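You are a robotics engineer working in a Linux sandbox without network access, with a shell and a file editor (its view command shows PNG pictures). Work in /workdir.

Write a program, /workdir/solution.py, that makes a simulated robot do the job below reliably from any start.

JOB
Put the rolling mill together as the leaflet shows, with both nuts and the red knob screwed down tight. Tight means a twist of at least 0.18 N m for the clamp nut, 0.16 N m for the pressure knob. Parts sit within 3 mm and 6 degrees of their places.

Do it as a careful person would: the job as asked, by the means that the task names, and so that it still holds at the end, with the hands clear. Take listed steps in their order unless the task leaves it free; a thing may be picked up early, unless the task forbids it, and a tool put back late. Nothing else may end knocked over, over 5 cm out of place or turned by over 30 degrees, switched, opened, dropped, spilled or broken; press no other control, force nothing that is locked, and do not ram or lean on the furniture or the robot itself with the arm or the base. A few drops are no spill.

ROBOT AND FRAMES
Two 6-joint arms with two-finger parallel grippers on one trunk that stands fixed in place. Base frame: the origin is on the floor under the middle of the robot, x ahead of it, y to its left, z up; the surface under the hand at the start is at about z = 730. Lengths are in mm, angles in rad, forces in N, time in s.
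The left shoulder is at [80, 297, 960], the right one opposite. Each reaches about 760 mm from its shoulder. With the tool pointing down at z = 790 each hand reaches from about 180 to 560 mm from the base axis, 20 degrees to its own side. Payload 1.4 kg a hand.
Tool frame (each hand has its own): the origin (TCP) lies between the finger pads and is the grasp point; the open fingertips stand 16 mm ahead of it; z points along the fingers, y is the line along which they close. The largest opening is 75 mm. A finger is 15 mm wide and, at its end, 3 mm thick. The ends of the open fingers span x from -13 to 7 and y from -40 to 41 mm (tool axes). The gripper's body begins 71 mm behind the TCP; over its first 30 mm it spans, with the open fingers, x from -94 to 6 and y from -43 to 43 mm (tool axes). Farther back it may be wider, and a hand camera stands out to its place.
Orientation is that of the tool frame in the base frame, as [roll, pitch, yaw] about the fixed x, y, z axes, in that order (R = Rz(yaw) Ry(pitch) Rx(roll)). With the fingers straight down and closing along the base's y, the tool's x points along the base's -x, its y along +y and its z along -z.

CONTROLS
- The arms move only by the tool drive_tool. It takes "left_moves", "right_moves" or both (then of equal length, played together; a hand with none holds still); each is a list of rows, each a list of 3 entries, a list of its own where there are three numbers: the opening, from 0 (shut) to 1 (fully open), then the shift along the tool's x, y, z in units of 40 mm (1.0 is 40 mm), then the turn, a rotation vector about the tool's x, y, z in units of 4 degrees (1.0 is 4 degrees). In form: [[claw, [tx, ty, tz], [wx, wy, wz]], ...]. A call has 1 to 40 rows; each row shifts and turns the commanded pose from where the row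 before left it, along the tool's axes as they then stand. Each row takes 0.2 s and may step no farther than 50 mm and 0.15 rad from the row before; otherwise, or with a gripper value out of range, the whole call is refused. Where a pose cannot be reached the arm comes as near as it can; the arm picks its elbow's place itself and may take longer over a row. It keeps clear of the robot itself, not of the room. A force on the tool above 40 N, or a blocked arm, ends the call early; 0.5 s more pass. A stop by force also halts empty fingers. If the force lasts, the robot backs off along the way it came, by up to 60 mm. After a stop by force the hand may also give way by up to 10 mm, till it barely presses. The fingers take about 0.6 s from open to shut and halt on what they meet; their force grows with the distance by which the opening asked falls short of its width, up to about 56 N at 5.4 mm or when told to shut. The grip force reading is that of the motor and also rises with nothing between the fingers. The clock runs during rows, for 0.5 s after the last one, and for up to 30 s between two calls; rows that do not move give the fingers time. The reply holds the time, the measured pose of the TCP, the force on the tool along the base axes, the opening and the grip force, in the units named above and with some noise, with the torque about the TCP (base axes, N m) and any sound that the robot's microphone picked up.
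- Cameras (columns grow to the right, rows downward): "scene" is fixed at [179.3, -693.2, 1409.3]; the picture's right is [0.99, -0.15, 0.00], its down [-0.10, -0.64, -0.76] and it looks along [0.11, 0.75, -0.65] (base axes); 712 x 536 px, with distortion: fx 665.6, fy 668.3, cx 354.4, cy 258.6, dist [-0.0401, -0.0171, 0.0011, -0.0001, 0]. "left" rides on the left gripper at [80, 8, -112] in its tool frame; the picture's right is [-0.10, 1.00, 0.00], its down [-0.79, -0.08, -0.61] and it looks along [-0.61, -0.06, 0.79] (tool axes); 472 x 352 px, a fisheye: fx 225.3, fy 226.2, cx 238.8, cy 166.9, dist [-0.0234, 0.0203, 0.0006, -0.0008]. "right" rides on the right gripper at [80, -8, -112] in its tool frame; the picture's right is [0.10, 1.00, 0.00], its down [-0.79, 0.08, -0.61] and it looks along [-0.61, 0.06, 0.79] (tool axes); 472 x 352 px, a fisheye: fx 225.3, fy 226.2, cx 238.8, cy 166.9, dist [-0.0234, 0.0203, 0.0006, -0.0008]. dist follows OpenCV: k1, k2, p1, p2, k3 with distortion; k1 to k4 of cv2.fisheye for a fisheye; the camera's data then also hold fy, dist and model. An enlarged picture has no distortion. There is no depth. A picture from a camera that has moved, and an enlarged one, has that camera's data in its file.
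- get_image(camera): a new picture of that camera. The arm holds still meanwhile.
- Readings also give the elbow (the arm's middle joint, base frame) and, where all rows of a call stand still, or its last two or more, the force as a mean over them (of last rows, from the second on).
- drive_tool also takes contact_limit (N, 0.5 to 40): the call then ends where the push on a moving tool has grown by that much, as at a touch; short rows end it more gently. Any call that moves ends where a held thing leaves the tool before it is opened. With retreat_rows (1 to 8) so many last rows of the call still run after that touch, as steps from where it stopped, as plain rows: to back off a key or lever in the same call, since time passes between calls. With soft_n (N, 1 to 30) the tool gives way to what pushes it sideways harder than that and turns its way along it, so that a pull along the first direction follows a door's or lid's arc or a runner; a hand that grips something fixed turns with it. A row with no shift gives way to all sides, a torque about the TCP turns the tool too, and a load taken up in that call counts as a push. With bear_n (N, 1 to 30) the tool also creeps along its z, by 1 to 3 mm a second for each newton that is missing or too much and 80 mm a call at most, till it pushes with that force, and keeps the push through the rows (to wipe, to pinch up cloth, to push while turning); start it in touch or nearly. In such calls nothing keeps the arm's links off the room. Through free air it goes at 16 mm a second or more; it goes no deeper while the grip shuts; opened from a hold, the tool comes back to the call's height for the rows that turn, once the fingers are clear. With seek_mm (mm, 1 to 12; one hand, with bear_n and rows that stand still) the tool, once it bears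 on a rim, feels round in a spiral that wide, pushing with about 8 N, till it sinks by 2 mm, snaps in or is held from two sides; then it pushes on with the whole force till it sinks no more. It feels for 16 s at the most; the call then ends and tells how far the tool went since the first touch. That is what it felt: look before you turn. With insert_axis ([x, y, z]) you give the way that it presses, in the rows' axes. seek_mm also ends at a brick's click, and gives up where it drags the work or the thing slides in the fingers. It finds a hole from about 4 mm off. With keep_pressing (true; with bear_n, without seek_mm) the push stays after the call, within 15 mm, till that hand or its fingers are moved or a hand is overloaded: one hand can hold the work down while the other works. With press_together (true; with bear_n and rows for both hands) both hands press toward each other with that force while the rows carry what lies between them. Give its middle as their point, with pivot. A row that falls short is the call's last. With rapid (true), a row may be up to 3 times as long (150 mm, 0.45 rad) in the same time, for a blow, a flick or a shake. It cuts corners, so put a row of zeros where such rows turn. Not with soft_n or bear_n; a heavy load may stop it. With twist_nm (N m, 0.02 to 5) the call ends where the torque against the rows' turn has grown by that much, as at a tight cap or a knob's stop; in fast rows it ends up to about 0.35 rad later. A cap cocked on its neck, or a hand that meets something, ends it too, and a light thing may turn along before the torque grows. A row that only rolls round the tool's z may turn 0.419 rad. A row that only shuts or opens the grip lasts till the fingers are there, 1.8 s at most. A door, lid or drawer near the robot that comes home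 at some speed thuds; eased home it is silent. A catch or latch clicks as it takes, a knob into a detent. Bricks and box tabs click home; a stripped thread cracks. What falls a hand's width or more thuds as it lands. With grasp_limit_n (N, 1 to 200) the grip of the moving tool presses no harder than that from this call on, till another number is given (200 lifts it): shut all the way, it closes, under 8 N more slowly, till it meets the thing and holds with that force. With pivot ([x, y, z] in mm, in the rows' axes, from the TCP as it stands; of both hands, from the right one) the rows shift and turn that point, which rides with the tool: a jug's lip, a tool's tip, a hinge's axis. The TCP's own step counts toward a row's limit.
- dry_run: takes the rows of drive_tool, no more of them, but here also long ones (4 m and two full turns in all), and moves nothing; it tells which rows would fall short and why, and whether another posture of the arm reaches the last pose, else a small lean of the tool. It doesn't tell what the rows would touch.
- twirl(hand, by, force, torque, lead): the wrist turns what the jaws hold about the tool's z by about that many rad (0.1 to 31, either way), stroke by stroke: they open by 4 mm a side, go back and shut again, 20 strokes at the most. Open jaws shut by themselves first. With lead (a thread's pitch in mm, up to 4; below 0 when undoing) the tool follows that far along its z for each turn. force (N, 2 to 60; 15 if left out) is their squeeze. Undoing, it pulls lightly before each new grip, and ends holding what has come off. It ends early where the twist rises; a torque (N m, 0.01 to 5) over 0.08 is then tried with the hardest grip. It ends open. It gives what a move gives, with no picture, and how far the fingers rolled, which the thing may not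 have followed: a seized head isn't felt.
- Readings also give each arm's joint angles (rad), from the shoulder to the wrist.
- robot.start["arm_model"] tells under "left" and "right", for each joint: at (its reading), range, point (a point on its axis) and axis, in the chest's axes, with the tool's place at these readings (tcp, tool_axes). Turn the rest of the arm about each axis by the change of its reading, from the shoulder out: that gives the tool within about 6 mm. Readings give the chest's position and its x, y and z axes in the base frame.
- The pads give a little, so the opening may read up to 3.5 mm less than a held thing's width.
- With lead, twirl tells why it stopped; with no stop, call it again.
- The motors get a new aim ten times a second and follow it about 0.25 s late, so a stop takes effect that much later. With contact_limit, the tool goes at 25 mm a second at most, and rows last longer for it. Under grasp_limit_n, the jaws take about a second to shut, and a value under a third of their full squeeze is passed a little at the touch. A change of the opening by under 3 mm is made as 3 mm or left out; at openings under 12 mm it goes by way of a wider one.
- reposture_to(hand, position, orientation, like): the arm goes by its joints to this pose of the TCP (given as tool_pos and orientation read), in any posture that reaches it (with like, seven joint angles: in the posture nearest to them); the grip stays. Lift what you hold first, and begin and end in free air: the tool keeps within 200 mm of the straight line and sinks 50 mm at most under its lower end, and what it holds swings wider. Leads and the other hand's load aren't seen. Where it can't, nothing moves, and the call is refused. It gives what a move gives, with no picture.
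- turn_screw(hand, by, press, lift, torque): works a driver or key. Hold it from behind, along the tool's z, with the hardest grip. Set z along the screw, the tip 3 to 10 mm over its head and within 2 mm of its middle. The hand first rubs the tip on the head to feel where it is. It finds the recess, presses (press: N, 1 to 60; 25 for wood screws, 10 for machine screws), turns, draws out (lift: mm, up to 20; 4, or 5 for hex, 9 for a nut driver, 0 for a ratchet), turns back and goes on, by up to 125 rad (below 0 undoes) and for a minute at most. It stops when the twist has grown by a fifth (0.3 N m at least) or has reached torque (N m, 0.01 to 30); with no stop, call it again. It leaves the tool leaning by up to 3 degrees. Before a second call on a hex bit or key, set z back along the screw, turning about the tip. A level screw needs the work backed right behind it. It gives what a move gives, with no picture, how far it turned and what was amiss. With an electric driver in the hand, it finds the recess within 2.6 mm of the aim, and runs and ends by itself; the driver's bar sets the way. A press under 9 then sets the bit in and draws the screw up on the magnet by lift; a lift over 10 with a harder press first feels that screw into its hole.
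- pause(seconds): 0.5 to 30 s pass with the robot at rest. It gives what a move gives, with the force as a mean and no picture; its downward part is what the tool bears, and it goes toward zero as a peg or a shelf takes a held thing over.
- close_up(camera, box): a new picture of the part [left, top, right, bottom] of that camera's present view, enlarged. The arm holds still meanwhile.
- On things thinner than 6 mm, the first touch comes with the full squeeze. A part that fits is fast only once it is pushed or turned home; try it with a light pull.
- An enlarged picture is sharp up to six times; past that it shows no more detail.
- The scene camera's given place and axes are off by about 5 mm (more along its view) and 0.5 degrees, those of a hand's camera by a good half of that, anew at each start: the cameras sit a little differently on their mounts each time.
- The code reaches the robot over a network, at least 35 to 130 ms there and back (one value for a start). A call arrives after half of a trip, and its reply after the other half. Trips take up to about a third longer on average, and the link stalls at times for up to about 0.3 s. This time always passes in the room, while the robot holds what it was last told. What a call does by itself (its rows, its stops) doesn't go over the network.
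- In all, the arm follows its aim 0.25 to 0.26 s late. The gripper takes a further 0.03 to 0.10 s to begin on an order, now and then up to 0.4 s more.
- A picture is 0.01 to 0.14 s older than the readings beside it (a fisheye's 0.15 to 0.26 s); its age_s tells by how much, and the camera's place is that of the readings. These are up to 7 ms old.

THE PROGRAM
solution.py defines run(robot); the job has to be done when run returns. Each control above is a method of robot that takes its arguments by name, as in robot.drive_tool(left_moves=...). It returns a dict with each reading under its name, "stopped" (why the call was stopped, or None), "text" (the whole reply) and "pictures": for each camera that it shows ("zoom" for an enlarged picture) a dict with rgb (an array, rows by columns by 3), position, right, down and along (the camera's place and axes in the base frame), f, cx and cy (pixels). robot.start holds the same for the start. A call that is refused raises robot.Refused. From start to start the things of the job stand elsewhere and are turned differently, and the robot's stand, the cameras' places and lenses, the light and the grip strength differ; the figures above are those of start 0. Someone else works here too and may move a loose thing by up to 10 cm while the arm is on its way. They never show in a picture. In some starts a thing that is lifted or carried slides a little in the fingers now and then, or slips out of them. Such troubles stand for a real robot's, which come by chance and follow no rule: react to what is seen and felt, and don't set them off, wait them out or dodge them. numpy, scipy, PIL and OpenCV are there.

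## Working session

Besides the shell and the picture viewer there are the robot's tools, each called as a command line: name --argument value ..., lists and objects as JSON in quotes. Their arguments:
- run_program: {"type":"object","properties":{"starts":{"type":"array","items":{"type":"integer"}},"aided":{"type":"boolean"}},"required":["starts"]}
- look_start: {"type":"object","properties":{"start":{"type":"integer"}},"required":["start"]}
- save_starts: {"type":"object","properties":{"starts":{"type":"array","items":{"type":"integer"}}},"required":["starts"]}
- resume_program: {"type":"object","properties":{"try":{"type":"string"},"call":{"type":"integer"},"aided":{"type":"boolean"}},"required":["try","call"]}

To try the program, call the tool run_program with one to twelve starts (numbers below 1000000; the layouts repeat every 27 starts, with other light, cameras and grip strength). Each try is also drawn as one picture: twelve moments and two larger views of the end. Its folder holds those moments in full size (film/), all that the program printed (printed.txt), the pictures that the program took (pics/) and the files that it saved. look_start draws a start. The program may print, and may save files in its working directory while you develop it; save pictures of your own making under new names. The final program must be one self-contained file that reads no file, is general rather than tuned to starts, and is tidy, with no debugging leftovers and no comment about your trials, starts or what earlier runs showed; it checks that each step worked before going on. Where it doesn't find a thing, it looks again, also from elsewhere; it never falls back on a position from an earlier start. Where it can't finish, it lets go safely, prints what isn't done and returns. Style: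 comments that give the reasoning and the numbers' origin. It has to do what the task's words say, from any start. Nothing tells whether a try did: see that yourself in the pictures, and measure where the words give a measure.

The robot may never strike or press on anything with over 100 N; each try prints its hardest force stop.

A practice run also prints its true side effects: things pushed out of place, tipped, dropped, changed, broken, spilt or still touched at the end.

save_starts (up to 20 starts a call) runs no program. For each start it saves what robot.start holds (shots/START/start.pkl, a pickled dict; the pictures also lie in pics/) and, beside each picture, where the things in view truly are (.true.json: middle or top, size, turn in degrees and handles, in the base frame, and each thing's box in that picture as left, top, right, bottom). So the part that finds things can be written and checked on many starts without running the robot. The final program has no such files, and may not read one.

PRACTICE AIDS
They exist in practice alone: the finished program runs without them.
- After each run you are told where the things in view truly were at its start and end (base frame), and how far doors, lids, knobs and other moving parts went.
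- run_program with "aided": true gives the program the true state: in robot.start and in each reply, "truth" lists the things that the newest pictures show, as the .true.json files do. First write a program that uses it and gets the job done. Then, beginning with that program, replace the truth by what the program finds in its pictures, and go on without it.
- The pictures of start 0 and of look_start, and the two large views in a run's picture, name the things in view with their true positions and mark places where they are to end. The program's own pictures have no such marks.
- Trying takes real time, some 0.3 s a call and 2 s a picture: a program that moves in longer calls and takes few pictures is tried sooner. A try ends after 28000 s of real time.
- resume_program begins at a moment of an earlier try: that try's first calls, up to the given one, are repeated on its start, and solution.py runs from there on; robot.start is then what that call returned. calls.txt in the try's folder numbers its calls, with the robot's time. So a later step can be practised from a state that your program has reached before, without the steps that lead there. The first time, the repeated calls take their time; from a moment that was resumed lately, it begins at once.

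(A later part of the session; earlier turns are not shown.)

```bash
cd /workdir && sed -n 1,300p src/h_work.py
```

```text
# ----------------------------------------------------------------------------------------------
# The assembly: find a part, take it, line it up by sight, put it in, and see that it sits.
# ----------------------------------------------------------------------------------------------

STROKE_STEP = 8                                   # degrees a row: just under the 0.15 rad that a row may turn
TWIST_MARGIN = 0.12                               # N m beyond the job's figure, for what the arm's friction hides


def note(*words):
    pass


class Fitter(Shop):
    def __init__(self, robot):
        super().__init__(robot)
        self.failures = []                        # tool poses at which something went wrong in the present step
        self.busy = self.arms[0]
        # A picture that shows nothing of what is sought can leave a fit without data; that is one more setback.
        self.troubles = (Setback, robot.Refused, ArithmeticError, LookupError, ValueError, StopIteration, cv2.error)

    # -- choosing

    def find(self, seat):
        """A loose part for a seat, seen from close by."""
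        kind = seat.kind
        for slant in (None, 35, 10):
            if slant:
                self.survey(slant)
            for _ in range(30):
                known = [part for part in self.loose() if part.kind is kind]
                colour = 'grey' if kind.colour == 'dark' else kind.colour
                hunches = [place for other, place in self.hunches if other == colour]
                # A part that was only seen from afar may have been taken for another of its colour.
                alike = [part for part in self.loose() if not part.sure and part.kind.colour in (colour, kind.colour)]
                if any(part.sure for part in known):
                    return next(part for part in known if part.sure)
                if len(known) > 1:
                    known.sort(key=lambda part: (self.route(part, seat, direct=True)[0], norm(part.T[:3, 3])))
                    self.check_on(known[0])
                elif known or alike and len(hunches) < 3:
                    self.check_on((known or alike)[0])
                elif hunches:
                    self.inspect(hunches[0], 60)
                else:
                    break
        raise Setback(f'no {kind.name} was found')

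    def check_on(self, part):
        """Looks where a part should be and, if nothing is there, as far round as it may have been moved."""
        spot, radius = apply(part.T, part.kind.shape.middle), part.kind.shape.radius
        if not self.inspect(spot, radius + 18, part):
            self.inspect(spot, radius + 110)

    def free_poses(self, part, rests, keep_off):
        """Ways to set a part down, each with the toll of its rest, at the places on the mat with the most room."""
        kind, spots = part.kind, np.array([(x, y, 0.0) for x in range(-130, 131, 10) for y in range(-320, 301, 10)])
        others = [apply(T, shape.skin) for shape, T in self.things([part]) if shape not in (TABLE, MAT, WALL)]
        taken = cKDTree(np.vstack([*others, *keep_off, MAT.point[MAT.point[:, 2] > 1]])[:, :2])
        room = np.minimum(taken.query(spots[:, :2])[0] - min(kind.shape.radius, 36),
                          1.5 * np.minimum(spots - MAT.low, MAT.high - spots)[:, :2].min(1) - 30)
        merit, found = np.where(room > 8, np.minimum(room, 50) - norm(spots, axis=1) / 20, -np.inf), []
        while len(found) < 7 and np.isfinite(merit.max()):
            found.append(spots[merit.argmax()])
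            merit[norm(spots - found[-1], axis=1) < 80] = -np.inf
        poses = [(shifted(pose(rot_z(yaw)) @ rest, spot), toll)
                 for spot in found for rest, toll in rests for yaw in range(0, kind.period(rest), 30)]
        return [(T, toll) for T, toll in poses if taken.query(apply(T, kind.shape.skin)[:, :2])[0].min() > 8]

    def route(self, part, seat, ignoring=(), keep_off=(), direct=False, via=None):
        """Cost and legs of the best way to get a part to a seat or, with none, just out of the way.

        direct allows no layover; via names the one stop that a held part is to be taken to."""
        kind, grips = part.kind, grips_of(part.kind)
        obstacles = [self.obstacles(arm, [part, *ignoring], alone=True) for arm in self.arms]
        holder = next((k for k, arm in enumerate(self.arms) if arm.held is part), None)
        own = grips if holder is None else [inv(part.grip)[None], np.array([part.width]), np.zeros(1)]

        def stop(T, grips, **role):
            return Stop(kind, T, self.arms, obstacles, grips, self.failures, **role)

        def ends(grips):
            first = stop(part.T, grips, way=part.way_out()) if holder is None else InHand(holder, grips)
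            return first, [stop(seat.T, grips, seat=seat, goal=True)] if seat else []

        if via:
            return best_route([InHand(holder, own), stop(via.T, own, seat=via.seat, goal=True)], own[2], 1)
        first, last = ends(own)
        cost, legs = best_route([first, *last], own[2], 1)
        if cost > 14 and not direct:
            rests, slides, poses = list(zip(kind.rests[:kind.steady], itertools.count(5))), (0,), []
            if holder is not None:
                # However it has come to hang in the hand, there has to be some way to get rid of it.
                rests.append((kind.resting((self.arms[holder].tool() @ part.grip)[:3, :3]), 20))
                poses = [(part.T, 25)] if apply(part.T, kind.shape.hull)[:, 2].min() < 10 else []
            if holder is not None or first.cramped():
                more = odd_grips(kind, part.T, self.arms, obstacles) if holder is None else own
                grips, slides = [np.concatenate(pair) for pair in zip(grips, more)] or grips, (0, 4, 8)
                first, last = ends(grips)
            # What is put aside stays well away from the mill, where hands will need the room.
            round_the_mill = lathe([(60, 0), (130, 0)], at=(0, -20, 0))
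            poses += self.free_poses(part, rests, keep_off if seat else [*keep_off, round_the_mill])
            layovers = [stop(T, grips, slides=slides, toll=toll, goal=not seat) for T, toll in poses]
            cost, legs = best_route([first, *layovers, *last], grips[2], 4)
            # Near the ground the hand tilts through 75 degrees only, so a part may have to tip the last bit by itself.
            for degrees in (15, 28):
                if not legs and all(np.isfinite(end.cost).any() for end in (first, *last)):
                    slanted = [stop(T, grips, slides=slides, toll=level.toll + 8, goal=not seat, tips_to=level)
                               for level in layovers[:150] for T in kind.slants(level.T, degrees)]
                    cost, legs = best_route([first, *layovers, *slanted, *last], grips[2], 4)
        return cost, legs

    def in_the_way(self, part, points, radii=0.0, margin=4.0):
        """The other loose parts that come within a margin of some balls, the nearest first."""
        gaps = {other: Obstacles([(other.kind.shape, other.T)]).clearance(points, radii)
                for other in self.loose() if other is not part}
        return sorted((other for other in gaps if gaps[other] < margin), key=gaps.get)

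    def plan(self, part, seat, keep_off, depth=0):
        """The next leg on a part's way, as (part, take, leave): its own, or that of a part that must make room.

        There are no moves for a part that first needs a closer look."""
        if not part.sure and part.grip is None:
            return part, None, None
        skin = part.kind.shape.skin
        swept = [apply(seat.T, skin) + by for by in stations_on([np.zeros(3), *seat.way], 8)] if seat else []
        blockers = self.in_the_way(part, np.vstack(swept)) if seat else []
        if part.grip is None:
            blockers += self.in_the_way(part, apply(part.T, skin) + 12 * Z, margin=-1.5)
        legs = [] if blockers else self.route(part, seat, keep_off=keep_off)[1]
        if legs:
            return part, *legs[0]
        if part.grip is not None and seat:
            return self.plan(part, None, keep_off + swept, depth)
        if not blockers:
            for move in sum(self.route(part, seat, self.loose(), keep_off)[1], []):
                if move and (move.stop.seat or move.stop.T is part.T):
                    centres, radii = swept_by(move)
                    blockers += self.in_the_way(part, centres, radii)
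                    swept.append(centres[centres[:, 2] - radii < 125])
        for blocker in blockers if depth < 2 and part.grip is None else ():
            with contextlib.suppress(Setback):
                return self.plan(blocker, None, keep_off + swept, depth + 1)
        part.sure = False
        raise Setback(f'no way to take the {part.kind.name} was found')

    # -- handling

    def look_at(self, arm, part, T, margin):
        """A picture of a part at a pose, with all that may hide some of it."""
        shape = part.kind.shape
        view = arm.look(apply(T, shape.hull + np.sign(shape.hull - shape.middle) * margin))
        view.blockers += [(FRAME, HERE), (BENCH, arm.base)]
        view.blockers += [(p.kind.shape, p.T) for p in self.parts if p is not part and p.grip is None]
        if part.kind.colour != 'green':
            # Edges of the frame run close beside the part's own, and would draw the fit to them.
            view.slopes = [slope * ~grown(view.greens(), -2)[..., None] for slope in view.slopes]
        return view

    def watch(self, arm, part, reach):
        """Fits a lying part anew from where the hand is, so that the arm's own errors drop out."""
        view = self.look_at(arm, part, part.T, reach / 2)
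        T, match, length = part.refit(view, part.T, stiffness(reach / 2.5, 2.5), reach)
        if length < 25:
            return                                  # hidden from here: the last sight of it has to do
        if match < 0.4:
            raise Setback(f'the {part.kind.name} is not where it was')
        part.T = T

    def feel(self, arm):
        """Fits the held part in the hand.  The pads fix it along their closing line; it may have slid between them."""
        part = arm.held
        if arm.opening < part.width - 7:
            raise Setback(f'the {part.kind.name} is not in the hand')
        view, tool = self.look_at(arm, part, arm.tool() @ part.grip, 4), arm.tool()
        expected = tool @ part.grip
        # Mostly it has at most swivelled about that line; only if no such pose fits are all kinds of turns tried.
        swivels = np.outer([-0.3, -0.12, 0.12, 0.3], Y)
        tumbles = itertools.product((-0.22, 0, 0.22), (-0.7, -0.35, 0, 0.35, 0.7), (-0.25, 0, 0.25))
        for turns, degrees in ((swivels, [3, 8, 3]), (tumbles, [8, 20, 8])):
            tries = [turned(expected, rot(tool[:3, :3] @ turn), apply(tool, 8 * Z)) for turn in turns]
            T, match, length = part.refit(view, expected, stiffness([4, 1.5, 4], degrees, tool[:3, :3]), 7, tries)
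            if length < 40 or coverage(view, part.kind.shape, T) < 0.3:
                return
            if match > 0.55:
                break
        if match < 0.35:
            raise Setback(f'the {part.kind.name} cannot be made out in the hand')
        part.grip = inv(tool) @ right_way_round(part.kind, T, [view], 50)
        if gap(tool @ part.grip, T)[1] > 90:
            raise Setback(f'the {part.kind.name} is the other way round')

    def take_bearing(self, arm, seat):
        """Corrects the arm's pose, for its present posture, by a sight of the frame round a seat."""
        shape = BRIDGED_FRAME if seat.twist else FRAME
        points = shape.point[norm(shape.point - seat.T[:3, 3], axis=1) < 110]
        # The tenth that is nearest to the camera would only make the picture wide and coarse.
        view = arm.look(points[np.argsort(apply(inv(arm.camera()), points)[:, 2])[len(points) // 10:]])
        view.blockers += [(p.kind.shape, p.T if p.grip is None else arm.tool() @ p.grip)
                          for p in self.parts if shape is FRAME or p.kind is not BRIDGE]
        view.blockers.append((BENCH, arm.base))
        eye, sight = view.T[:3, 3], view.T[:3, 2]
        tries = [shifted(turned(HERE, rot(roll * sight), eye), depth * sight)
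                 for roll in (-0.035, 0, 0.035) for depth in (-6, 0, 6)]
        T, match, length = follow_up(view, shape, HERE, stiffness(5, 1.3), 12, tries)
        if match < 0.4 and length > 250:            # the frame stands loose, and may have been shifted
            match, T = sight_frame(view, HERE, 25)
        note('bearing', view, [(shape, T)], match, length, offset(T, HERE))
        if match > 0.4 and length > 60:
            arm.base = inv(T) @ arm.base

    def close_in(self, arm, part, hold, by, within):
        """Corrects the open hand's place by sight until it is at a hold, shifted so far, within limits (tool axes)."""
        for attempt in range(3):
            self.watch(arm, part, 6)
            miss = abs(apply(inv(arm.tool()), (part.T @ hold)[:3, 3] + by))
            note('near', miss)
            if (miss < np.array(within) * (1 + attempt / 3)).all():
                return
            # Friction leaves it 10 mm off at the most: well beyond that it has met something.
            if attempt == 2 or norm(miss) > 20:
                break
            arm.settle(shifted(part.T @ hold, by), 5)
        if norm(miss) > 5 + norm(by) / 4:
            raise Setback(f'the hand did not get round the {part.kind.name}')

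    def get_round(self, arm, part, hold, back, opening, spare):
        """Brings the fingers round a part from a way back, with an opening that leaves some mm to spare."""
        self.park(arm.partner)
        self.travel(arm, arm.reach(shifted(part.T @ hold, back)), opening)
        self.watch(arm, part, 10)
        arm.way_out = [shifted(part.T @ hold, back)]
        # Stop with the fingertips just short of the part and see that they will pass it.
        short = min(40, 24 - apply(inv(hold), part.kind.shape.skin)[:, 2].min()) * unit(back)
        for by, within in ((short, (4, spare / 4, 8)), (np.zeros(3), (1.6, 2.5, 1.6))):
            arm.glide(shifted(part.T @ hold, by), 5)
            self.close_in(arm, part, hold, by, within)

    def take(self, part, move):
        arm, kind = move.arm, part.kind
        hold = inv(part.T) @ move.tool
        try:
            self.get_round(arm, part, hold, move.back, move.opening, move.opening - move.width)
            arm.jaws(0, 5)
            note('width', arm.opening, move.width)
            if abs(arm.opening - move.width + 2) > 5:
                arm.jaws(move.opening)
                raise Setback(f'the fingers did not close squarely on the {kind.name}')
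        except Setback:
            self.failures.append(move.tool)
            part.sure = False
            raise
        # Closing squares the part to the pads, and centres it between them.
        grip = inv(arm.tool()) @ part.T
        span = next(direction for direction, width in kind.spans if width == move.width)
        lines = np.vstack([s * grip[:3, :3] @ kind.twins[:, :3, :3] @ span for s in BOTH])
        part.grip = turned(grip, swing(lines[lines[:, 1].argmax()], Y), 8 * Z)
        part.grip[1, 3] = 0
        arm.held, part.width, part.lodged = part, move.width, None
        arm.way_out = [shifted(arm.tool(), corner) for corner in move.stop.way]
        self.back_out(arm)
        self.feel(arm)

    def locate(self, arm, seat):
        """The held part's pose, by sight of it and, at a seat, of the frame."""
        self.feel(arm)
        if seat:
            self.take_bearing(arm, seat)
        return arm.tool() @ arm.held.grip

    def line_up(self, arm, goal, way, seat):
        """Brings the held part's leading end onto the line along which it goes on from a pose."""
        nose = pose(p=way * (arm.held.kind.shape.hull @ way).max())
        for attempt in range(4):
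            arm.settle(goal @ inv(arm.held.grip))
            miss = offset(self.locate(arm, seat) @ nose, goal @ nose)
            note('lined up', miss, arm.sag * 1000)
            if not seat or norm(np.cross(miss[:3], way)) < 1.0 + 0.2 * attempt and norm(miss[3:]) < 0.025:
                break

    def advance(self, arm, goal, way):
        """Moves the held part along a way to a pose; False where something stops it short.

        The arm is a spring of 0.2 to 0.5 N/mm, so aiming 12 mm on pushes with 6 N at the most."""
        end = goal @ inv(arm.held.grip)
        length = (end - arm.tool())[:3, 3] @ way
        for done in [*np.arange(17, length - 8, 35), length]:
            target = shifted(end, (done - length) * way)
            arm.follow(arm.line(target, 2.5 if done <= 25 else 4))
            for push in (4, 8, 12, None):
                behind = (target - arm.tool())[:3, 3] @ way
                note('advance', done, offset(arm.tool(), target))
                if behind < (2.5 if done == length else 4.5):
                    break
                if push is None:
                    return False
                if behind > 4.5 and done <= 25 and push < 12:
                    self.feel_round(arm, shifted(target, (4 - behind) * way), way, 2 + push / 2)
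                    arm.glide(target, 2.5)
```

```bash
cd /workdir && sed -n 300,581p src/h_work.py
```

```text
                    arm.glide(target, 2.5)
                else:
                    arm.shake(shifted(target, push * way), 3)
        return True

    @staticmethod
    def feel_round(arm, centre, way, radius):
        """Rubs the part lightly over what it has met, in a widening spiral, so that it can drop in."""
        t = np.sqrt(np.linspace(0, 1, 36))
        spiral = t[:, None] * np.c_[radius * np.cos(5 * np.pi * t), radius * np.sin(5 * np.pi * t), 2 * t]
        arm.follow(arm.reach(np.array([shifted(centre, by) for by in spiral @ swing(Z, way).T])), 0)

    def press_home(self, move, goal, way):
        """The part may give way in the fingers, so only a sight tells whether it is home; False if far from it."""
        arm, seat = move.arm, move.stop.seat
        # What goes in from above sinks the last of the way by itself; what goes onto a shaft stays where it is left.
        within = 3 if move.slide or seat.twist else 1.5 if way[2] < -0.5 else 0.8
        for attempt in range(3):
            behind = (goal - self.locate(arm, seat))[:3, 3] @ way
            note('end', offset(arm.tool() @ arm.held.grip, goal))
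            if behind < within or attempt == 2:
                return behind < 5
            arm.shake(shifted(arm.tool(), min(behind + within, 8) * way), 3)

    def enter(self, move, hover, goal, way, last):
        """Takes the held part over one straight stretch of its way in, and begins anew where it jams."""
        arm, seat, part = move.arm, move.stop.seat, move.arm.held
        # If it will not go in where it seems to be lined up, the sight may be off, and most of all in depth.
        across = unit(np.cross(way, hover[:3, 3] - arm.camera()[:3, 3]))
        for attempt, (deeper, sideways) in enumerate([(0, 0), (0, 0), (2, 0), (-2, 0), (1, 1.5), (-1, -1.5)]):
            aside = deeper * np.cross(across, way) + sideways * across
            self.line_up(arm, shifted(hover, aside), way, seat)
            there = self.advance(arm, shifted(goal, aside), way)
            if not seat or there and (not last or self.press_home(move, goal, way)):
                return
            note('jam', offset(arm.tool() @ part.grip, goal))
            # What sticks time and again well inside its guides is only held askew, and sinks once it is let go.
            if attempt and last and seat.slide and (self.locate(arm, seat) - seat.T)[2, 3] < min(seat.slide - 2, 10):
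                return
            arm.glide(hover @ inv(part.grip), 4)
        self.failures += [move.tool] * 2
        raise Setback(f'the {part.kind.name} does not go in')

    def leave(self, move):
        arm, stop, part = move.arm, move.stop, move.arm.held
        place = move.tool @ part.grip
        corners = [corner for corner in stop.way[::-1] if not move.slide or corner[2] > move.slide + 5]
        corners.append(move.slide * Z)
        poses = [shifted(stop.seat.lean @ place if stop.seat else place, corner) for corner in corners]
        self.travel(arm, arm.reach(poses[0] @ inv(part.grip)))
        arm.way_out = [arm.tool()]
        if stop.seat:
            self.locate(arm, stop.seat)
        arm.glide(poses[1] @ inv(part.grip), 6)
        for hover, goal, way in zip(poses[1:], poses[2:], map(unit, np.diff(corners[1:], axis=0))):
            arm.way_out.insert(0, hover @ inv(part.grip))
            self.enter(move, hover, goal, way, last=goal is poses[-1])
        self.let_go(arm, move)
        part.T, part.seat, part.sure, self.busy = place, stop.seat, False, arm
        if stop.seat:
            stop.seat.part = part
        self.back_out(arm)

    def let_go(self, arm, move):
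        part = arm.held
        part.T, part.grip, arm.held = arm.tool() @ part.grip, None, None
        if not move.slide:
            arm.jaws(0, 2)                          # with the springs slack, what is under it takes its weight
        arm.jaws(move.opening)
        arm.way_out = [shifted(arm.tool(), move.back)]

    # -- screwing

    def best_arc(self, part, opening):
        """The arm, and its holds in clockwise order, for a long stroke on a nut or the knob with little tilt."""
        spins, best = np.array([pose(rot_z(-angle)) for angle in range(0, 720, STROKE_STEP)]), (0, None, None)
        for arm, tilt in itertools.product(self.arms, range(-45, 46, 15)):
            obstacles = self.obstacles(arm, [part], alone=True)
            # The middle of the part's head lies 7 mm inside the fingertips.
            holds = spins @ pose(rot_y(tilt), part.kind.head * Z) @ pose(DOWN, 9 * Z)
            low, high = (arm.reach(shifted(part.seat.T, z * Z) @ holds) for z in (-TURNS * part.kind.pitch, 20))
            free = [min(joint_room(a), joint_room(b)) > 0.12 and obstacles.arm_clearance(arm, a, opening, cap=3) > 1.5
                    for a, b in zip(low[:len(spins) // 2], high)] * 2
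            first = 0
            for k in range(len(free)):
                first = first if free[k] else k + 1
                if (merit := (k - first) * (1 - abs(tilt) / 90)) > best[0]:
                    best = (merit, arm, holds[first:k + 1])
        if best[0] < 2:
            raise Setback(f'no arm can turn the {part.kind.name}')
        note('arc', best[1].name, len(best[2]) * STROKE_STEP, math.degrees(math.acos(-best[2][0][2, 2])))
        return best[1:]

    def screw(self, part):
        """Turns a nut or the knob down, stroke by stroke, until it holds out against the twist asked for."""
        opening = part.kind.spans[0][1] + 14
        arm, arc = self.best_arc(part, opening)
        self.busy, at, strokes = arm, len(arc) // 2, 0
        part.T = pose(p=part.T[:3, 3])
        self.get_round(arm, part, arc[at], 30 * unit(Z - arc[at][:3, 2]), opening, 14)
        arm.way_out = []
        try:
            # Half as many turns again as the thread has are enough.
            while strokes * (len(arc) - 1) * STROKE_STEP < 1.5 * 360 * TURNS:
                part.T = pose(p=part.T[:3, 3])
                arm.follow(arm.reach(part.T @ arc[at::-1]), 2)
                self.close_in(arm, part, arc[0], np.zeros(3), (3, 4, 2.5))
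                arm.jaws(0, 2)                      # the pads slip at about 0.5 N m, which spares the thread
                # Closing has centred the hand on the part along the fingers' line.
                tool = arm.tool()
                axis = apply(tool, apply(inv(tool), part.T[:3, 3]) * [1, 0, 1])
                stroke = arm.reach(np.array([turned(tool, rot_z(-k * STROKE_STEP), axis) for k in range(1, len(arc))]))
                tight = arm.twist(stroke, part.seat.twist + TWIST_MARGIN)
                note('STROKE', strokes, part.T[:3, 3], tight, arm.opening, arm.reply[arm.name + '_ft_torque'], gap(tool, arm.tool())[1])
                arm.jaws(opening, 1)
                if tight:
                    return
                strokes, at = strokes + 1, len(arc) - 1
            raise Setback(f'the {part.kind.name} turns without getting tight')
        finally:
            arm.jaws(opening, 2)
            arm.way_out = [shifted(arm.tool(), 35 * unit(Z - arm.tool()[:3, 2]))]
            self.back_out(arm)

    # -- checking

    def measure(self, arm, part):
        """A part's pose in its seat, by sight of it and of the frame; None where it cannot be made out."""
        seat = part.seat
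        self.take_bearing(arm, seat)
        view = self.look_at(arm, part, part.T, 12)
        T, match, length = part.refit(view, part.T, stiffness(5, 3), 12)
        # One picture gives the distance to 3 mm only, but the guides hold the part to its way in within about 1 mm.
        sight, across = unit(T[:3, 3] - view.T[:3, 3]), swing(Z, seat.way[0])[:, :2]
        nearer = (sight @ across) @ ((T - seat.T)[:3, 3] @ across) / (norm(sight @ across) ** 2 + 1 / 3 ** 2)
        T = part.kind.nearest(shifted(right_way_round(part.kind, T, [view], 50), -nearer * sight), seat.T)
        note('measure', match, length, offset(T, seat.T), nearer)
        return T if match > 0.55 and length > 40 and abs(nearer) < 7 else None

    def verify(self, part, depth=0.0):
        """Sees that a part is in its seat, at least as deep as given; if need be from other sides as well."""
        seat, sights, seen = part.seat, [], None
        for attempt, arm in enumerate([self.busy] * 3 + [self.busy.partner]):
            # Mostly the view of the hand that has just let go will do, but the guard's top has to be seen.
            if attempt or seat.kind is GUARD or norm(arm.tool()[:3, 3] - seat.T[:3, 3]) > 150:
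                try:
                    self.park(arm.partner)
                    sights.append(self.go_see(arm, seat.T[:3, 3], (210, 260, 320), 45, sights, part))
                except Setback:
                    continue
            T = self.measure(arm, part)
            if T is not None:
                miss, seen = offset(T, seat.T), T
                # The job allows 3 mm and 6 degrees; the rest is for the error of the sight.
                if max(miss[:3] @ unit(seat.way[0]) + depth, norm(np.cross(miss[:3], unit(seat.way[0]))) - 1.2) < 2 \
                        and norm(miss[3:]) < math.radians(4.5):
                    part.T = shifted(seat.T, min(0, miss[2]) * Z) if seat.twist else seat.T
                    return
        if not depth:
            seat.part, part.seat = None, None
            if seen is not None:
                part.T, part.sure, part.lodged = seen, True, seat
        raise Setback(f'the {part.kind.name} does not sit in its place')

    # -- one step of the leaflet

    def carry(self, part, seat):
        """Makes the next move on a part's way: it, or one that is in its way, is looked at or carried somewhere."""
        moved, take, leave = self.plan(part, seat, [])
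        if not leave:
            self.check_on(moved)
            return
        note('route', moved.kind.name, [(take, leave)])
        if take:
            self.take(moved, take)
            legs = self.route(moved, None, via=leave.stop)[1]
            if not legs:                            # as it has come to sit in the hand, it does not fit there
                self.failures.append(leave.tool)
                return
            leave = legs[0][1]
        self.leave(leave)
        if not moved.seat and not leave.stop.tips_to:
            self.watch(leave.arm, moved, 8)
            moved.sure = True

    def held(self):
        return next((arm.held for arm in self.arms if arm.held), None)

    def hemmed_in(self, part, seats):
        """Whether a part will be hard to get at when its turn comes, with the mill built up that far."""
        before = seats[:max(k for k, seat in enumerate(seats) if seat.kind is part.kind)]
        built = [(seat.kind.shape, seat.T) for seat in before]
        obstacles = [self.obstacles(arm, self.loose(), alone=True, extra=built) for arm in self.arms]
        return Stop(part.kind, part.T, self.arms, obstacles, grips_of(part.kind), []).cramped()

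    def make_room(self, seats):
        """Moves aside what lies behind or beside the frame, while the hands can still get at it."""
        for _ in range(8):
            try:
                late = [part for part in self.loose()
                        if norm(part.T[:3, 3]) < 230 and KIT.index(part.kind) > KIT.index(YOKE)]
                part = self.held() or next((part for part in late if self.hemmed_in(part, seats)), None)
                if part is None:
                    return
                self.carry(part, None)
            except self.troubles as setback:
                self.recover(setback)

    def install(self, seat):
        """Fills a seat, and tells whether that was seen to have worked."""
        setbacks, self.failures = 0, []
        for _ in range(45):
            try:
                if seat.part is None:
                    part = self.held() or self.find(seat)
                    self.carry(part, seat if part.kind is seat.kind else None)
                    continue
                self.verify(seat.part)
                if seat.twist:
                    self.screw(seat.part)
                    self.verify(seat.part, TURNS * seat.kind.pitch)
                return True
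            except self.troubles as setback:
                self.recover(setback)
                setbacks += 1
                if setbacks == 12:
                    break
        return False

    def recover(self, setback):
        """Finds out whether a hand has lost its part, and gets both hands out into the open."""
        print(setback)
        note('SETBACK', setback)
        for arm in self.arms:
            with contextlib.suppress(*self.troubles):
                part = arm.held
                if part:
                    arm.drive([arm.q + arm.lead(arm.q)] * 5)
                    if arm.opening < part.width - 7:
                        below = (arm.tool() @ part.grip)[:3, 3] * [1, 1, 0]
                        part.T, part.grip, part.sure, arm.held = shifted(part.kind.rests[0], below), None, False, None
                self.back_out(arm)

    def manages(self, action, *arguments):
        """Tries something up to three times, and tells whether it went through."""
        for _ in range(3):
            try:
                action(*arguments)
                return True
            except self.troubles as setback:
                self.recover(setback)
        return False

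    def withdraw(self, arm):
        """Sets down what a hand still holds, and folds its arm away."""
        if arm.held:
            self.leave(self.plan(arm.held, None, [])[2])
        self.park(arm)

    def assemble(self, seats):
        """Goes through the leaflet's steps until one fails, and returns the seats that were seen to be filled."""
        # Some parts sit loosely, where later steps may shift them: look again before they are covered, and at the end.
        again = {GUARD: (GEAR,), None: (GUARD, WHEEL, REST)}
        done = set()
        for step in [*seats, None]:
            for seat in [seat for seat in seats if seat.kind in again.get(step and step.kind, ()) or seat is step]:
                done.discard(seat)
                if not self.install(seat):
                    return done
                done.add(seat)
        return done


def run(robot):
    fitter, seats, done = Fitter(robot), leaflet_steps(), ()
    if fitter.manages(fitter.get_bearings) and fitter.manages(fitter.survey):
        fitter.make_room(seats)
        done = fitter.assemble(seats)
    for arm in fitter.arms:
        fitter.manages(fitter.withdraw, arm)
    left = [seat.kind.name for seat in seats if seat not in done]
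    print('Not done: ' + ', '.join(left) if left else 'The mill is together, and its nuts and knob are tight.')
```

```bash
cd /workdir && cat src/g_shop.py
```

```text
# ----------------------------------------------------------------------------------------------
# The workplace: both arms, what is known to be where, and how to get a look at it.
# The world's origin is the mill frame's, so every sight of the frame also calibrates an arm.
# ----------------------------------------------------------------------------------------------

OPEN_FINGERS = Shape(finger_pieces(1, FULL_OPENING) + finger_pieces(-1, FULL_OPENING))
# The middle of the band that a hand camera sees past its own fingers, in tool axes.
CLEAR_SIGHT = rot_y(-14) @ Z
# Hands travel above this, in case a part lies where none was seen.
LOW_THINGS = Shape([box(-205, 600, -540, 590, -60, 28)], step=500)


def calibrate(arm):
    """Joint offsets and base pose that best explain where the arm's camera saw the frame from."""
    q, seen = np.array([s[0] for s in arm.sightings]), [s[1] for s in arm.sightings]

    def base(x):
        return shifted(turned(arm.rough_base, rot(x[9:]), np.zeros(3)), x[6:9])

    def misfit(x):
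        cameras = base(x) @ forward(q + x[:6], arm.side)[0] @ arm.mount
        # What the model leaves over is about 1 mm and 0.25 degrees.
        errors = np.array([offset(a, b) for a, b in zip(cameras, seen)]) / np.repeat([1.0, 0.0044], 3)
        return np.r_[errors.ravel(), x / [0.01, 0.02, 0.02, 0.04, 0.04, 0.05, 30, 30, 5, 0.008, 0.008, 0.08]]

    x = least_squares(misfit, arm.solution, loss='soft_l1', f_scale=2, x_scale='jac').x
    arm.solution, arm.offsets, arm.base, arm.usual_base = x, x[:6], base(x), base(x)


def sight_frame(view, expected, doubt):
    """Match and pose of the frame, up to doubt mm off.  Its parallel edges trap a fit, so that starts over often."""
    rng, best, steady = np.random.default_rng(0), (0.0, expected), 0
    for k in range(50):
        shove = rng.normal(size=6) * np.repeat([doubt / 3.5, doubt / 1200], 3) * min(k, 1)
        start = nudged(best[1] if k % 3 else expected, shove)
        for T in slide_into_place(FRAME, start, view, doubt, rolls=range(-6, 7, 2)):
            T = fit(FRAME, T, [view], stiffness(30, 8), (6, 5, 4, 3, 2, 1, 0.5))[0]
            match = edge_match(FRAME, T, view)[0]
            steady = 0 if match > best[0] + 0.02 else steady + (match > best[0] - 0.02)
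            best = max(best, (match, T), key=lambda found: found[0])
        if best[0] > 0.5 and steady >= 2:
            break
    return best


def viewpoints(arm, target, distances, slant=20.0):
    """Joint angles from which the camera sees a point past the fingers, with the direction of each sight
    and a cost that favours the first distance, the given slant (degrees) and room in the joints."""
    sights = [rot_z(a) @ rot_y(t) for t in (8, 20, 32, 44, 56) for a in range(0, 360, 20)]
    axes = np.array([S @ DOWN @ rot_z(r) @ swing(CLEAR_SIGHT, Z) for S in sights for r in range(0, 360, 20)])
    sight = axes @ CLEAR_SIGHT
    found = []
    for rank, distance in enumerate(distances):
        T = np.tile(np.eye(4), (len(axes), 1, 1))
        T[:, :3, :3], T[:, :3, 3] = axes, target - distance * sight - axes @ arm.mount[:3, 3]
        q = arm.reach(T)
        ok = joint_room(q) > 0.06
        cost = rank + abs(np.degrees(np.arccos(-sight[:, 2])) - slant) / 15 + 0.1 / np.maximum(joint_room(q), 0.06)
        found.append((q[ok], sight[ok], cost[ok]))
    return [np.concatenate(column) for column in zip(*found)]


class Part:
    """A part as it was last seen.  sure: from close by.  grip: its pose in the tool frame while it is held."""

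    def __init__(self, kind, T, sure=False):
        self.kind, self.T, self.sure, self.grip, self.seat = kind, T, sure, None, None
        self.spin, self.lodged = np.eye(4), None

    def way_out(self):
        """Straight up, unless it got stuck on its way into a seat: then the rest of that way."""
        if self.lodged is None:
            return LIFT
        way = self.lodged.way + self.lodged.T[:3, 3] - self.T[:3, 3]
        return way[way @ unit(self.lodged.way[0]) > 3] if way[0] @ unit(self.lodged.way[0]) > 3 else LIFT

    def refit(self, view, T, prior, reach, tries=()):
        """Its pose near T by a view, with match and edge length.  A round part's spin only matters for
        finding its teeth or lobes again, so it is kept apart from the pose that the hand goes by."""
        tries = [U @ self.spin for U in tries]
        found, match, length = follow_up(view, self.kind.shape, T @ self.spin, prior, reach, tries)
        note('fit', view, [(self.kind.shape, found)], match, length, offset(self.kind.nearest(found, T), T))
        T = self.kind.nearest(found, T)
        self.spin = inv(T) @ found
        return T, match, length


class Shop:
    def __init__(self, robot):
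        self.robot = robot
        self.arms = left, right = Arm(robot, 'left'), Arm(robot, 'right')
        left.partner, right.partner = right, left
        self.parts, self.scenery, self.hunches = [], [], []

    def things(self, without=()):
        return self.scenery + [(p.kind.shape, p.T) for p in self.parts if p.grip is None and p not in without]

    def obstacles(self, arm, without=(), alone=False, extra=()):
        """All that the arm must keep off; alone leaves out the other arm, which can be moved away."""
        # Fingertips may come closer to the ground than to other things: its height is sure, and a touch is harmless.
        things = [(shape, shifted(T, -2 * Z) if shape in (TABLE, MAT) else T) for shape, T in self.things(without)]
        things += [(BENCH, arm.base), *extra]
        if alone:
            return Obstacles(things)
        other = arm.partner
        centres, radii = other.link_balls(other.q)
        hand = apply(other.tool(), [(-44, 0, -70), (-10, 0, -10), (30, 0, -120), (84, 0, -118), (-44, 0, -130)])
        return Obstacles(things, (np.vstack([centres, hand]), np.r_[radii, 85, 52, 35, 32, 45]))

    def back_out(self, arm):
        """Leaves a cramped place by the way that was kept for that."""
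        while arm.way_out:
            arm.follow(arm.line(arm.way_out.pop(0), 7, partly=True), 0 if arm.way_out else 3)

    def travel(self, arm, goal, opening=None):
        """Moves an arm, and what it holds, to joint angles by a free way; an empty hand may change its opening."""
        self.back_out(arm)
        arm.regain_aim()
        arm.base = arm.usual_base
        load = None if arm.held is None else apply(arm.held.grip, arm.held.kind.shape.skin)
        obstacles = self.obstacles(arm, extra=[(LOW_THINGS, HERE)])

        def clearance(q, opening=opening or arm.opening):
            return obstacles.arm_clearance(arm, q, opening, load, cap=60)

        out = runway(arm, arm.q, lambda q: clearance(q, arm.opening))
        back = runway(arm, goal, clearance)[::-1]
        way = find_way(out[-1], back[0], clearance)
        if opening:
            # The fingers keep still until they are in the open, or they could close on what they have just let go.
            if len(out) > 1:
                arm.follow(out[1:], 0)
            arm.asked_opening, out = opening, []
        arm.follow(np.vstack([*out[1:], paced(way, 45 if load is None else 32), *back[1:], goal]))

    def park(self, arm):
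        """Folds an arm up over its own end of the bench."""
        home = np.array([0.25 * arm.side, -0.35, 1.35, 1.35, 0, 0])
        if joint_distance(arm.q, home) > 40:
            self.travel(arm, home)

    def go_see(self, arm, target, distances, slant=20.0, unlike=(), part=None):
        """Takes an arm to a good place for seeing a point; unlike lists sight directions to keep away from."""
        q, sight, cost = viewpoints(arm, target, distances, slant)
        cost += joint_distance(q, arm.q) / 500
        for direction in unlike:
            cost += 4 * np.exp(-np.arccos(np.clip(sight @ direction, -1, 1)) / 0.35)
        obstacles = self.obstacles(arm)
        blockers = [thing for thing in self.things([part]) if thing[0] not in (TABLE, MAT)] + [(BENCH, arm.base)]
        points = None if part is None else apply(part.T, part.kind.shape.skin[::len(part.kind.shape.skin) // 30])
        best = (np.inf, None)
        for k in np.argsort(cost)[:600]:
            if cost[k] >= best[0]:
                break
            eye, hidden = arm.camera(q[k])[:3, 3], 0
            if points is not None:
                hidden = np.any([s.hides(apply(inv(T), eye), apply(inv(T), points)) for s, T in blockers], 0).mean()
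            if cost[k] + 12 * hidden < best[0] and obstacles.arm_clearance(arm, q[k], arm.opening) >= 28:
                best = (cost[k] + 12 * hidden, k)
        if best[1] is None:
            raise Setback(f'the {arm.name} camera cannot get a sight there')
        self.travel(arm, q[best[1]])
        return sight[best[1]]

    # -- getting one's bearings

    def get_bearings(self):
        """Finds the frame, then each camera's place on its hand and each arm's true joint angles."""
        for arm in self.arms:
            arm.base = arm.usual_base = pose(p=[0, 0, -730 + TABLE_Z])
        # Until things have been seen, all the table is taken to be piled as high as the frame.
        pile = Shape([box(170, 1000, -900, 900, -60, 150), box(590, 1000, -900, 900, 150, 260)], step=900)
        self.scenery = [(pile, HERE)]
        for arm in self.arms[::-1]:
            self.park(arm)
        base = inv(self.find_frame()) @ self.arms[0].base
        # Then it is room for the tallest part anywhere, and for the leaflet anywhere behind the mat.
        unseen = Shape([box(-205, 260, -540, 590, TABLE_Z, 115),
                        prism([(205, 0), (355, 265), (460, 0)], -290, 290)], step=900)
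        self.scenery = [(TABLE, HERE), (MAT, HERE), (WALL, HERE), (FRAME, HERE), (unseen, HERE)]
        for k, arm in enumerate(self.arms):
            for waiting in self.arms[k:]:
                waiting.base = waiting.usual_base = waiting.rough_base = base
            self.calibrate_arm(arm)
            self.park(arm)
            base = arm.base

    def find_frame(self):
        """The frame is the largest green thing; its edges tell it from the bridge plate and the leaflet."""
        for x, y in ((420, 60), (420, -160), (420, 280), (540, 60), (300, 60)):
            arm = self.arms[y < 0]
            target = np.array([x, y, 0.0])
            self.go_see(arm, target, (480, 420), slant=25)
            view = arm.look(target + box(-170, 170, -220, 220, 0, 0))
            _, _, stats, middles = cv2.connectedComponentsWithStats(grown(view.greens(), 1).astype(np.uint8))
            best = (0.5, None)
            for k in 1 + np.argsort(-stats[1:, cv2.CC_STAT_AREA])[:3]:
                centre = view.on_level(middles[k], 35)
                if stats[k, cv2.CC_STAT_AREA] < 3000 * view.scale(centre) ** 2:
                    continue
                tries = [fit(FRAME, T, [view], stiffness(20, 5), (5, 3, 2, 1))[0] for yaw in range(-40, 41, 4)
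                         for T in slide_into_place(FRAME, pose(rot_z(yaw), centre - [0, 0, 35]), view, 45)]
                rough = max(tries, key=lambda T: edge_match(FRAME, T, view)[0], default=pose(p=centre))
                best = max(best, sight_frame(view, rough, 60), key=lambda found: found[0])
                if best[1] is not None:
                    break
            self.park(arm)
            if best[1] is not None:
                R = best[1][:3, :3]
                return pose(swing(R[:, 2], Z) @ R, best[1][:3, 3] * [1, 1, 0])
        raise Setback('the frame of the mill was not found')

    def calibrate_arm(self, arm):
        """Looks at the frame in eight postures as unlike each other as can be, and at its own fingers."""
        q, _, cost = viewpoints(arm, np.array([0, -10, 55]), (330, 390, 280), slant=25)
        obstacles, used, fingers = self.obstacles(arm), [], []
        arm.sightings, arm.solution = [], np.zeros(12)
        while len(arm.sightings) < 8:
            if len(used) == 16:
                raise Setback(f'the {arm.name} camera cannot make out the frame')
            novelty = np.min([norm((q - u) * [2, 1, 1, 1, 1, 0.6], axis=1) for u in used], 0) if used else 0
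            # The readings may be 3 cm off at first, hence the wide berth.
            k = next(k for k in np.argsort(0.1 * cost - novelty)
                     if obstacles.arm_clearance(arm, q[k], FULL_OPENING, cap=50) >= 50)
            used.append(q[k])
            self.travel(arm, q[k])
            if len(fingers) < 4:
                view = arm.look(apply(arm.tool(), box(-30, 10, -62, 62, -45, 22)))
                view.T, view.blockers = arm.given_mount, [(GRIPPER_BODY, HERE)]
                fingers.append(view)
                guess = slide_into_place(OPEN_FINGERS, HERE, view, 7)[0] if len(fingers) == 1 else guess
                guess = fit(OPEN_FINGERS, guess, fingers, stiffness(3, 0.3), (3, 2, 1, 0.5), HERE, limit=800)[0]
                arm.mount = inv(guess) @ arm.given_mount
            doubt = max(25, 70 - 15 * len(arm.sightings))
            view = arm.look(FRAME.hull + np.sign(FRAME.hull - FRAME.middle) * doubt / 3)
            match, T = sight_frame(view, HERE, doubt)
            note('cal', view, [(FRAME, T)], match, offset(T, HERE))
            if match > 0.5:
                arm.sightings.append((view.q, inv(T) @ view.T))
                calibrate(arm)

    # -- finding parts

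    def loose(self):
        return [part for part in self.parts if part.seat is None and part.grip is None]

    def unseated_kinds(self):
        kinds = list(KIT)
        for part in self.parts:
            if part not in self.loose():
                kinds.remove(part.kind)
        return kinds

    def landmarks(self, parts):
        return [thing for thing in self.scenery if thing[0] is LEAFLET] + [(part.kind.shape, part.T) for part in parts]

    def survey(self, slant=20):
        """Looks over the whole table with both cameras, and notes what was seen but not made out as hunches."""
        views = []
        for arm, rows in zip(self.arms, ((425, 255, 85), (-425, -255, -85))):
            self.park(arm.partner)
            for k, y in enumerate(rows):
                for x in (-100, 30, 160)[::-1 if k % 2 else 1]:
                    with contextlib.suppress(Setback):
                        self.go_see(arm, np.array([x, y, 0.0]), (380, 430, 330), slant)
                        views.append(arm.look(lathe([(145, 10)], at=(x, y, 0))))
                        register(views[-1])
        if not self.landmarks([]):
            self.scenery = [(TABLE, HERE), (MAT, HERE), (WALL, HERE), (FRAME, HERE), (LEAFLET, find_leaflet(views))]
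        seated = [part for part in self.parts if part.seat]
        self.parts = seated + [Part(guess.kind, grounded(guess.kind.shape, guess.T))
                               for guess in search(views, self.unseated_kinds(), self.landmarks(seated))]
        for view in views:
            weigh_pixels(view, self.landmarks(self.parts))
        self.hunches = [(colour, place) for colour in ('red', 'yellow', 'green', 'grey')
                        for place in likely_places(views, colour)]
        note('SURVEY', views)

    def inspect(self, spot, radius, suspect=None):
        """Looks closely at a spot from two sides, and replaces what was believed to lie there by what does."""
        arms = sorted(self.arms, key=lambda arm: norm(apply(inv(arm.base), spot)[:2] - [60, 300 * arm.side]))
        region, views = lathe([(radius, -8), (0.7 * radius, 0.7 * radius)], at=spot, sides=8), []
        others = [part for part in self.parts if part is not suspect and part.grip is None]
        distances = np.array([170, 220, 270, 330]) + 1.2 * radius
        for arm in arms:
            sights = []
            with contextlib.suppress(Setback):
                self.park(arm.partner)
                while len(views) < 2:
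                    sights.append(self.go_see(arm, spot, distances, 28, sights, suspect))
                    views.append(arm.look(region))
                    register(views[-1])
            if len(views) == 2:
                break
        if not views:
            raise Setback('no camera can get a sight of the place')
        settled = [part for part in others if part.seat or norm(part.T[:3, 3] - spot) > radius]
        for view in views:
            view.blockers += [(FRAME, HERE)] + self.landmarks([part for part in settled if part.seat])
        found = search(views, self.unseated_kinds(), self.landmarks(settled),
                       lambda place: norm((place - spot)[:2]) < radius,
                       [part for part in self.loose() if part not in settled])
        found = [refine(guess, views) for guess in found
                 if min(coverage(view, guess.kind.shape, guess.T) for view in views) > 0.6]
        found = winners([guess for guess in found if guess.match > telling_match(guess.kind)], self.unseated_kinds())
        # A part is sure if it shows whole, and large enough.
        found = [Part(kind, grounded(kind.shape, T), norm((T[:3, 3] - spot)[:2]) - 8 < radius - kind.shape.radius < 70)
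                 for kind, T, *_ in found]
        self.parts = [part for part in self.parts if part is not suspect and (
            part not in self.loose() or all(overlap(part, new) < 0.45 for new in found))] + found
        self.hunches = [hunch for hunch in self.hunches if norm((hunch[1] - spot)[:2]) > 0.7 * radius]
        note('INSPECTED', views, found, spot, radius)
        return found
```

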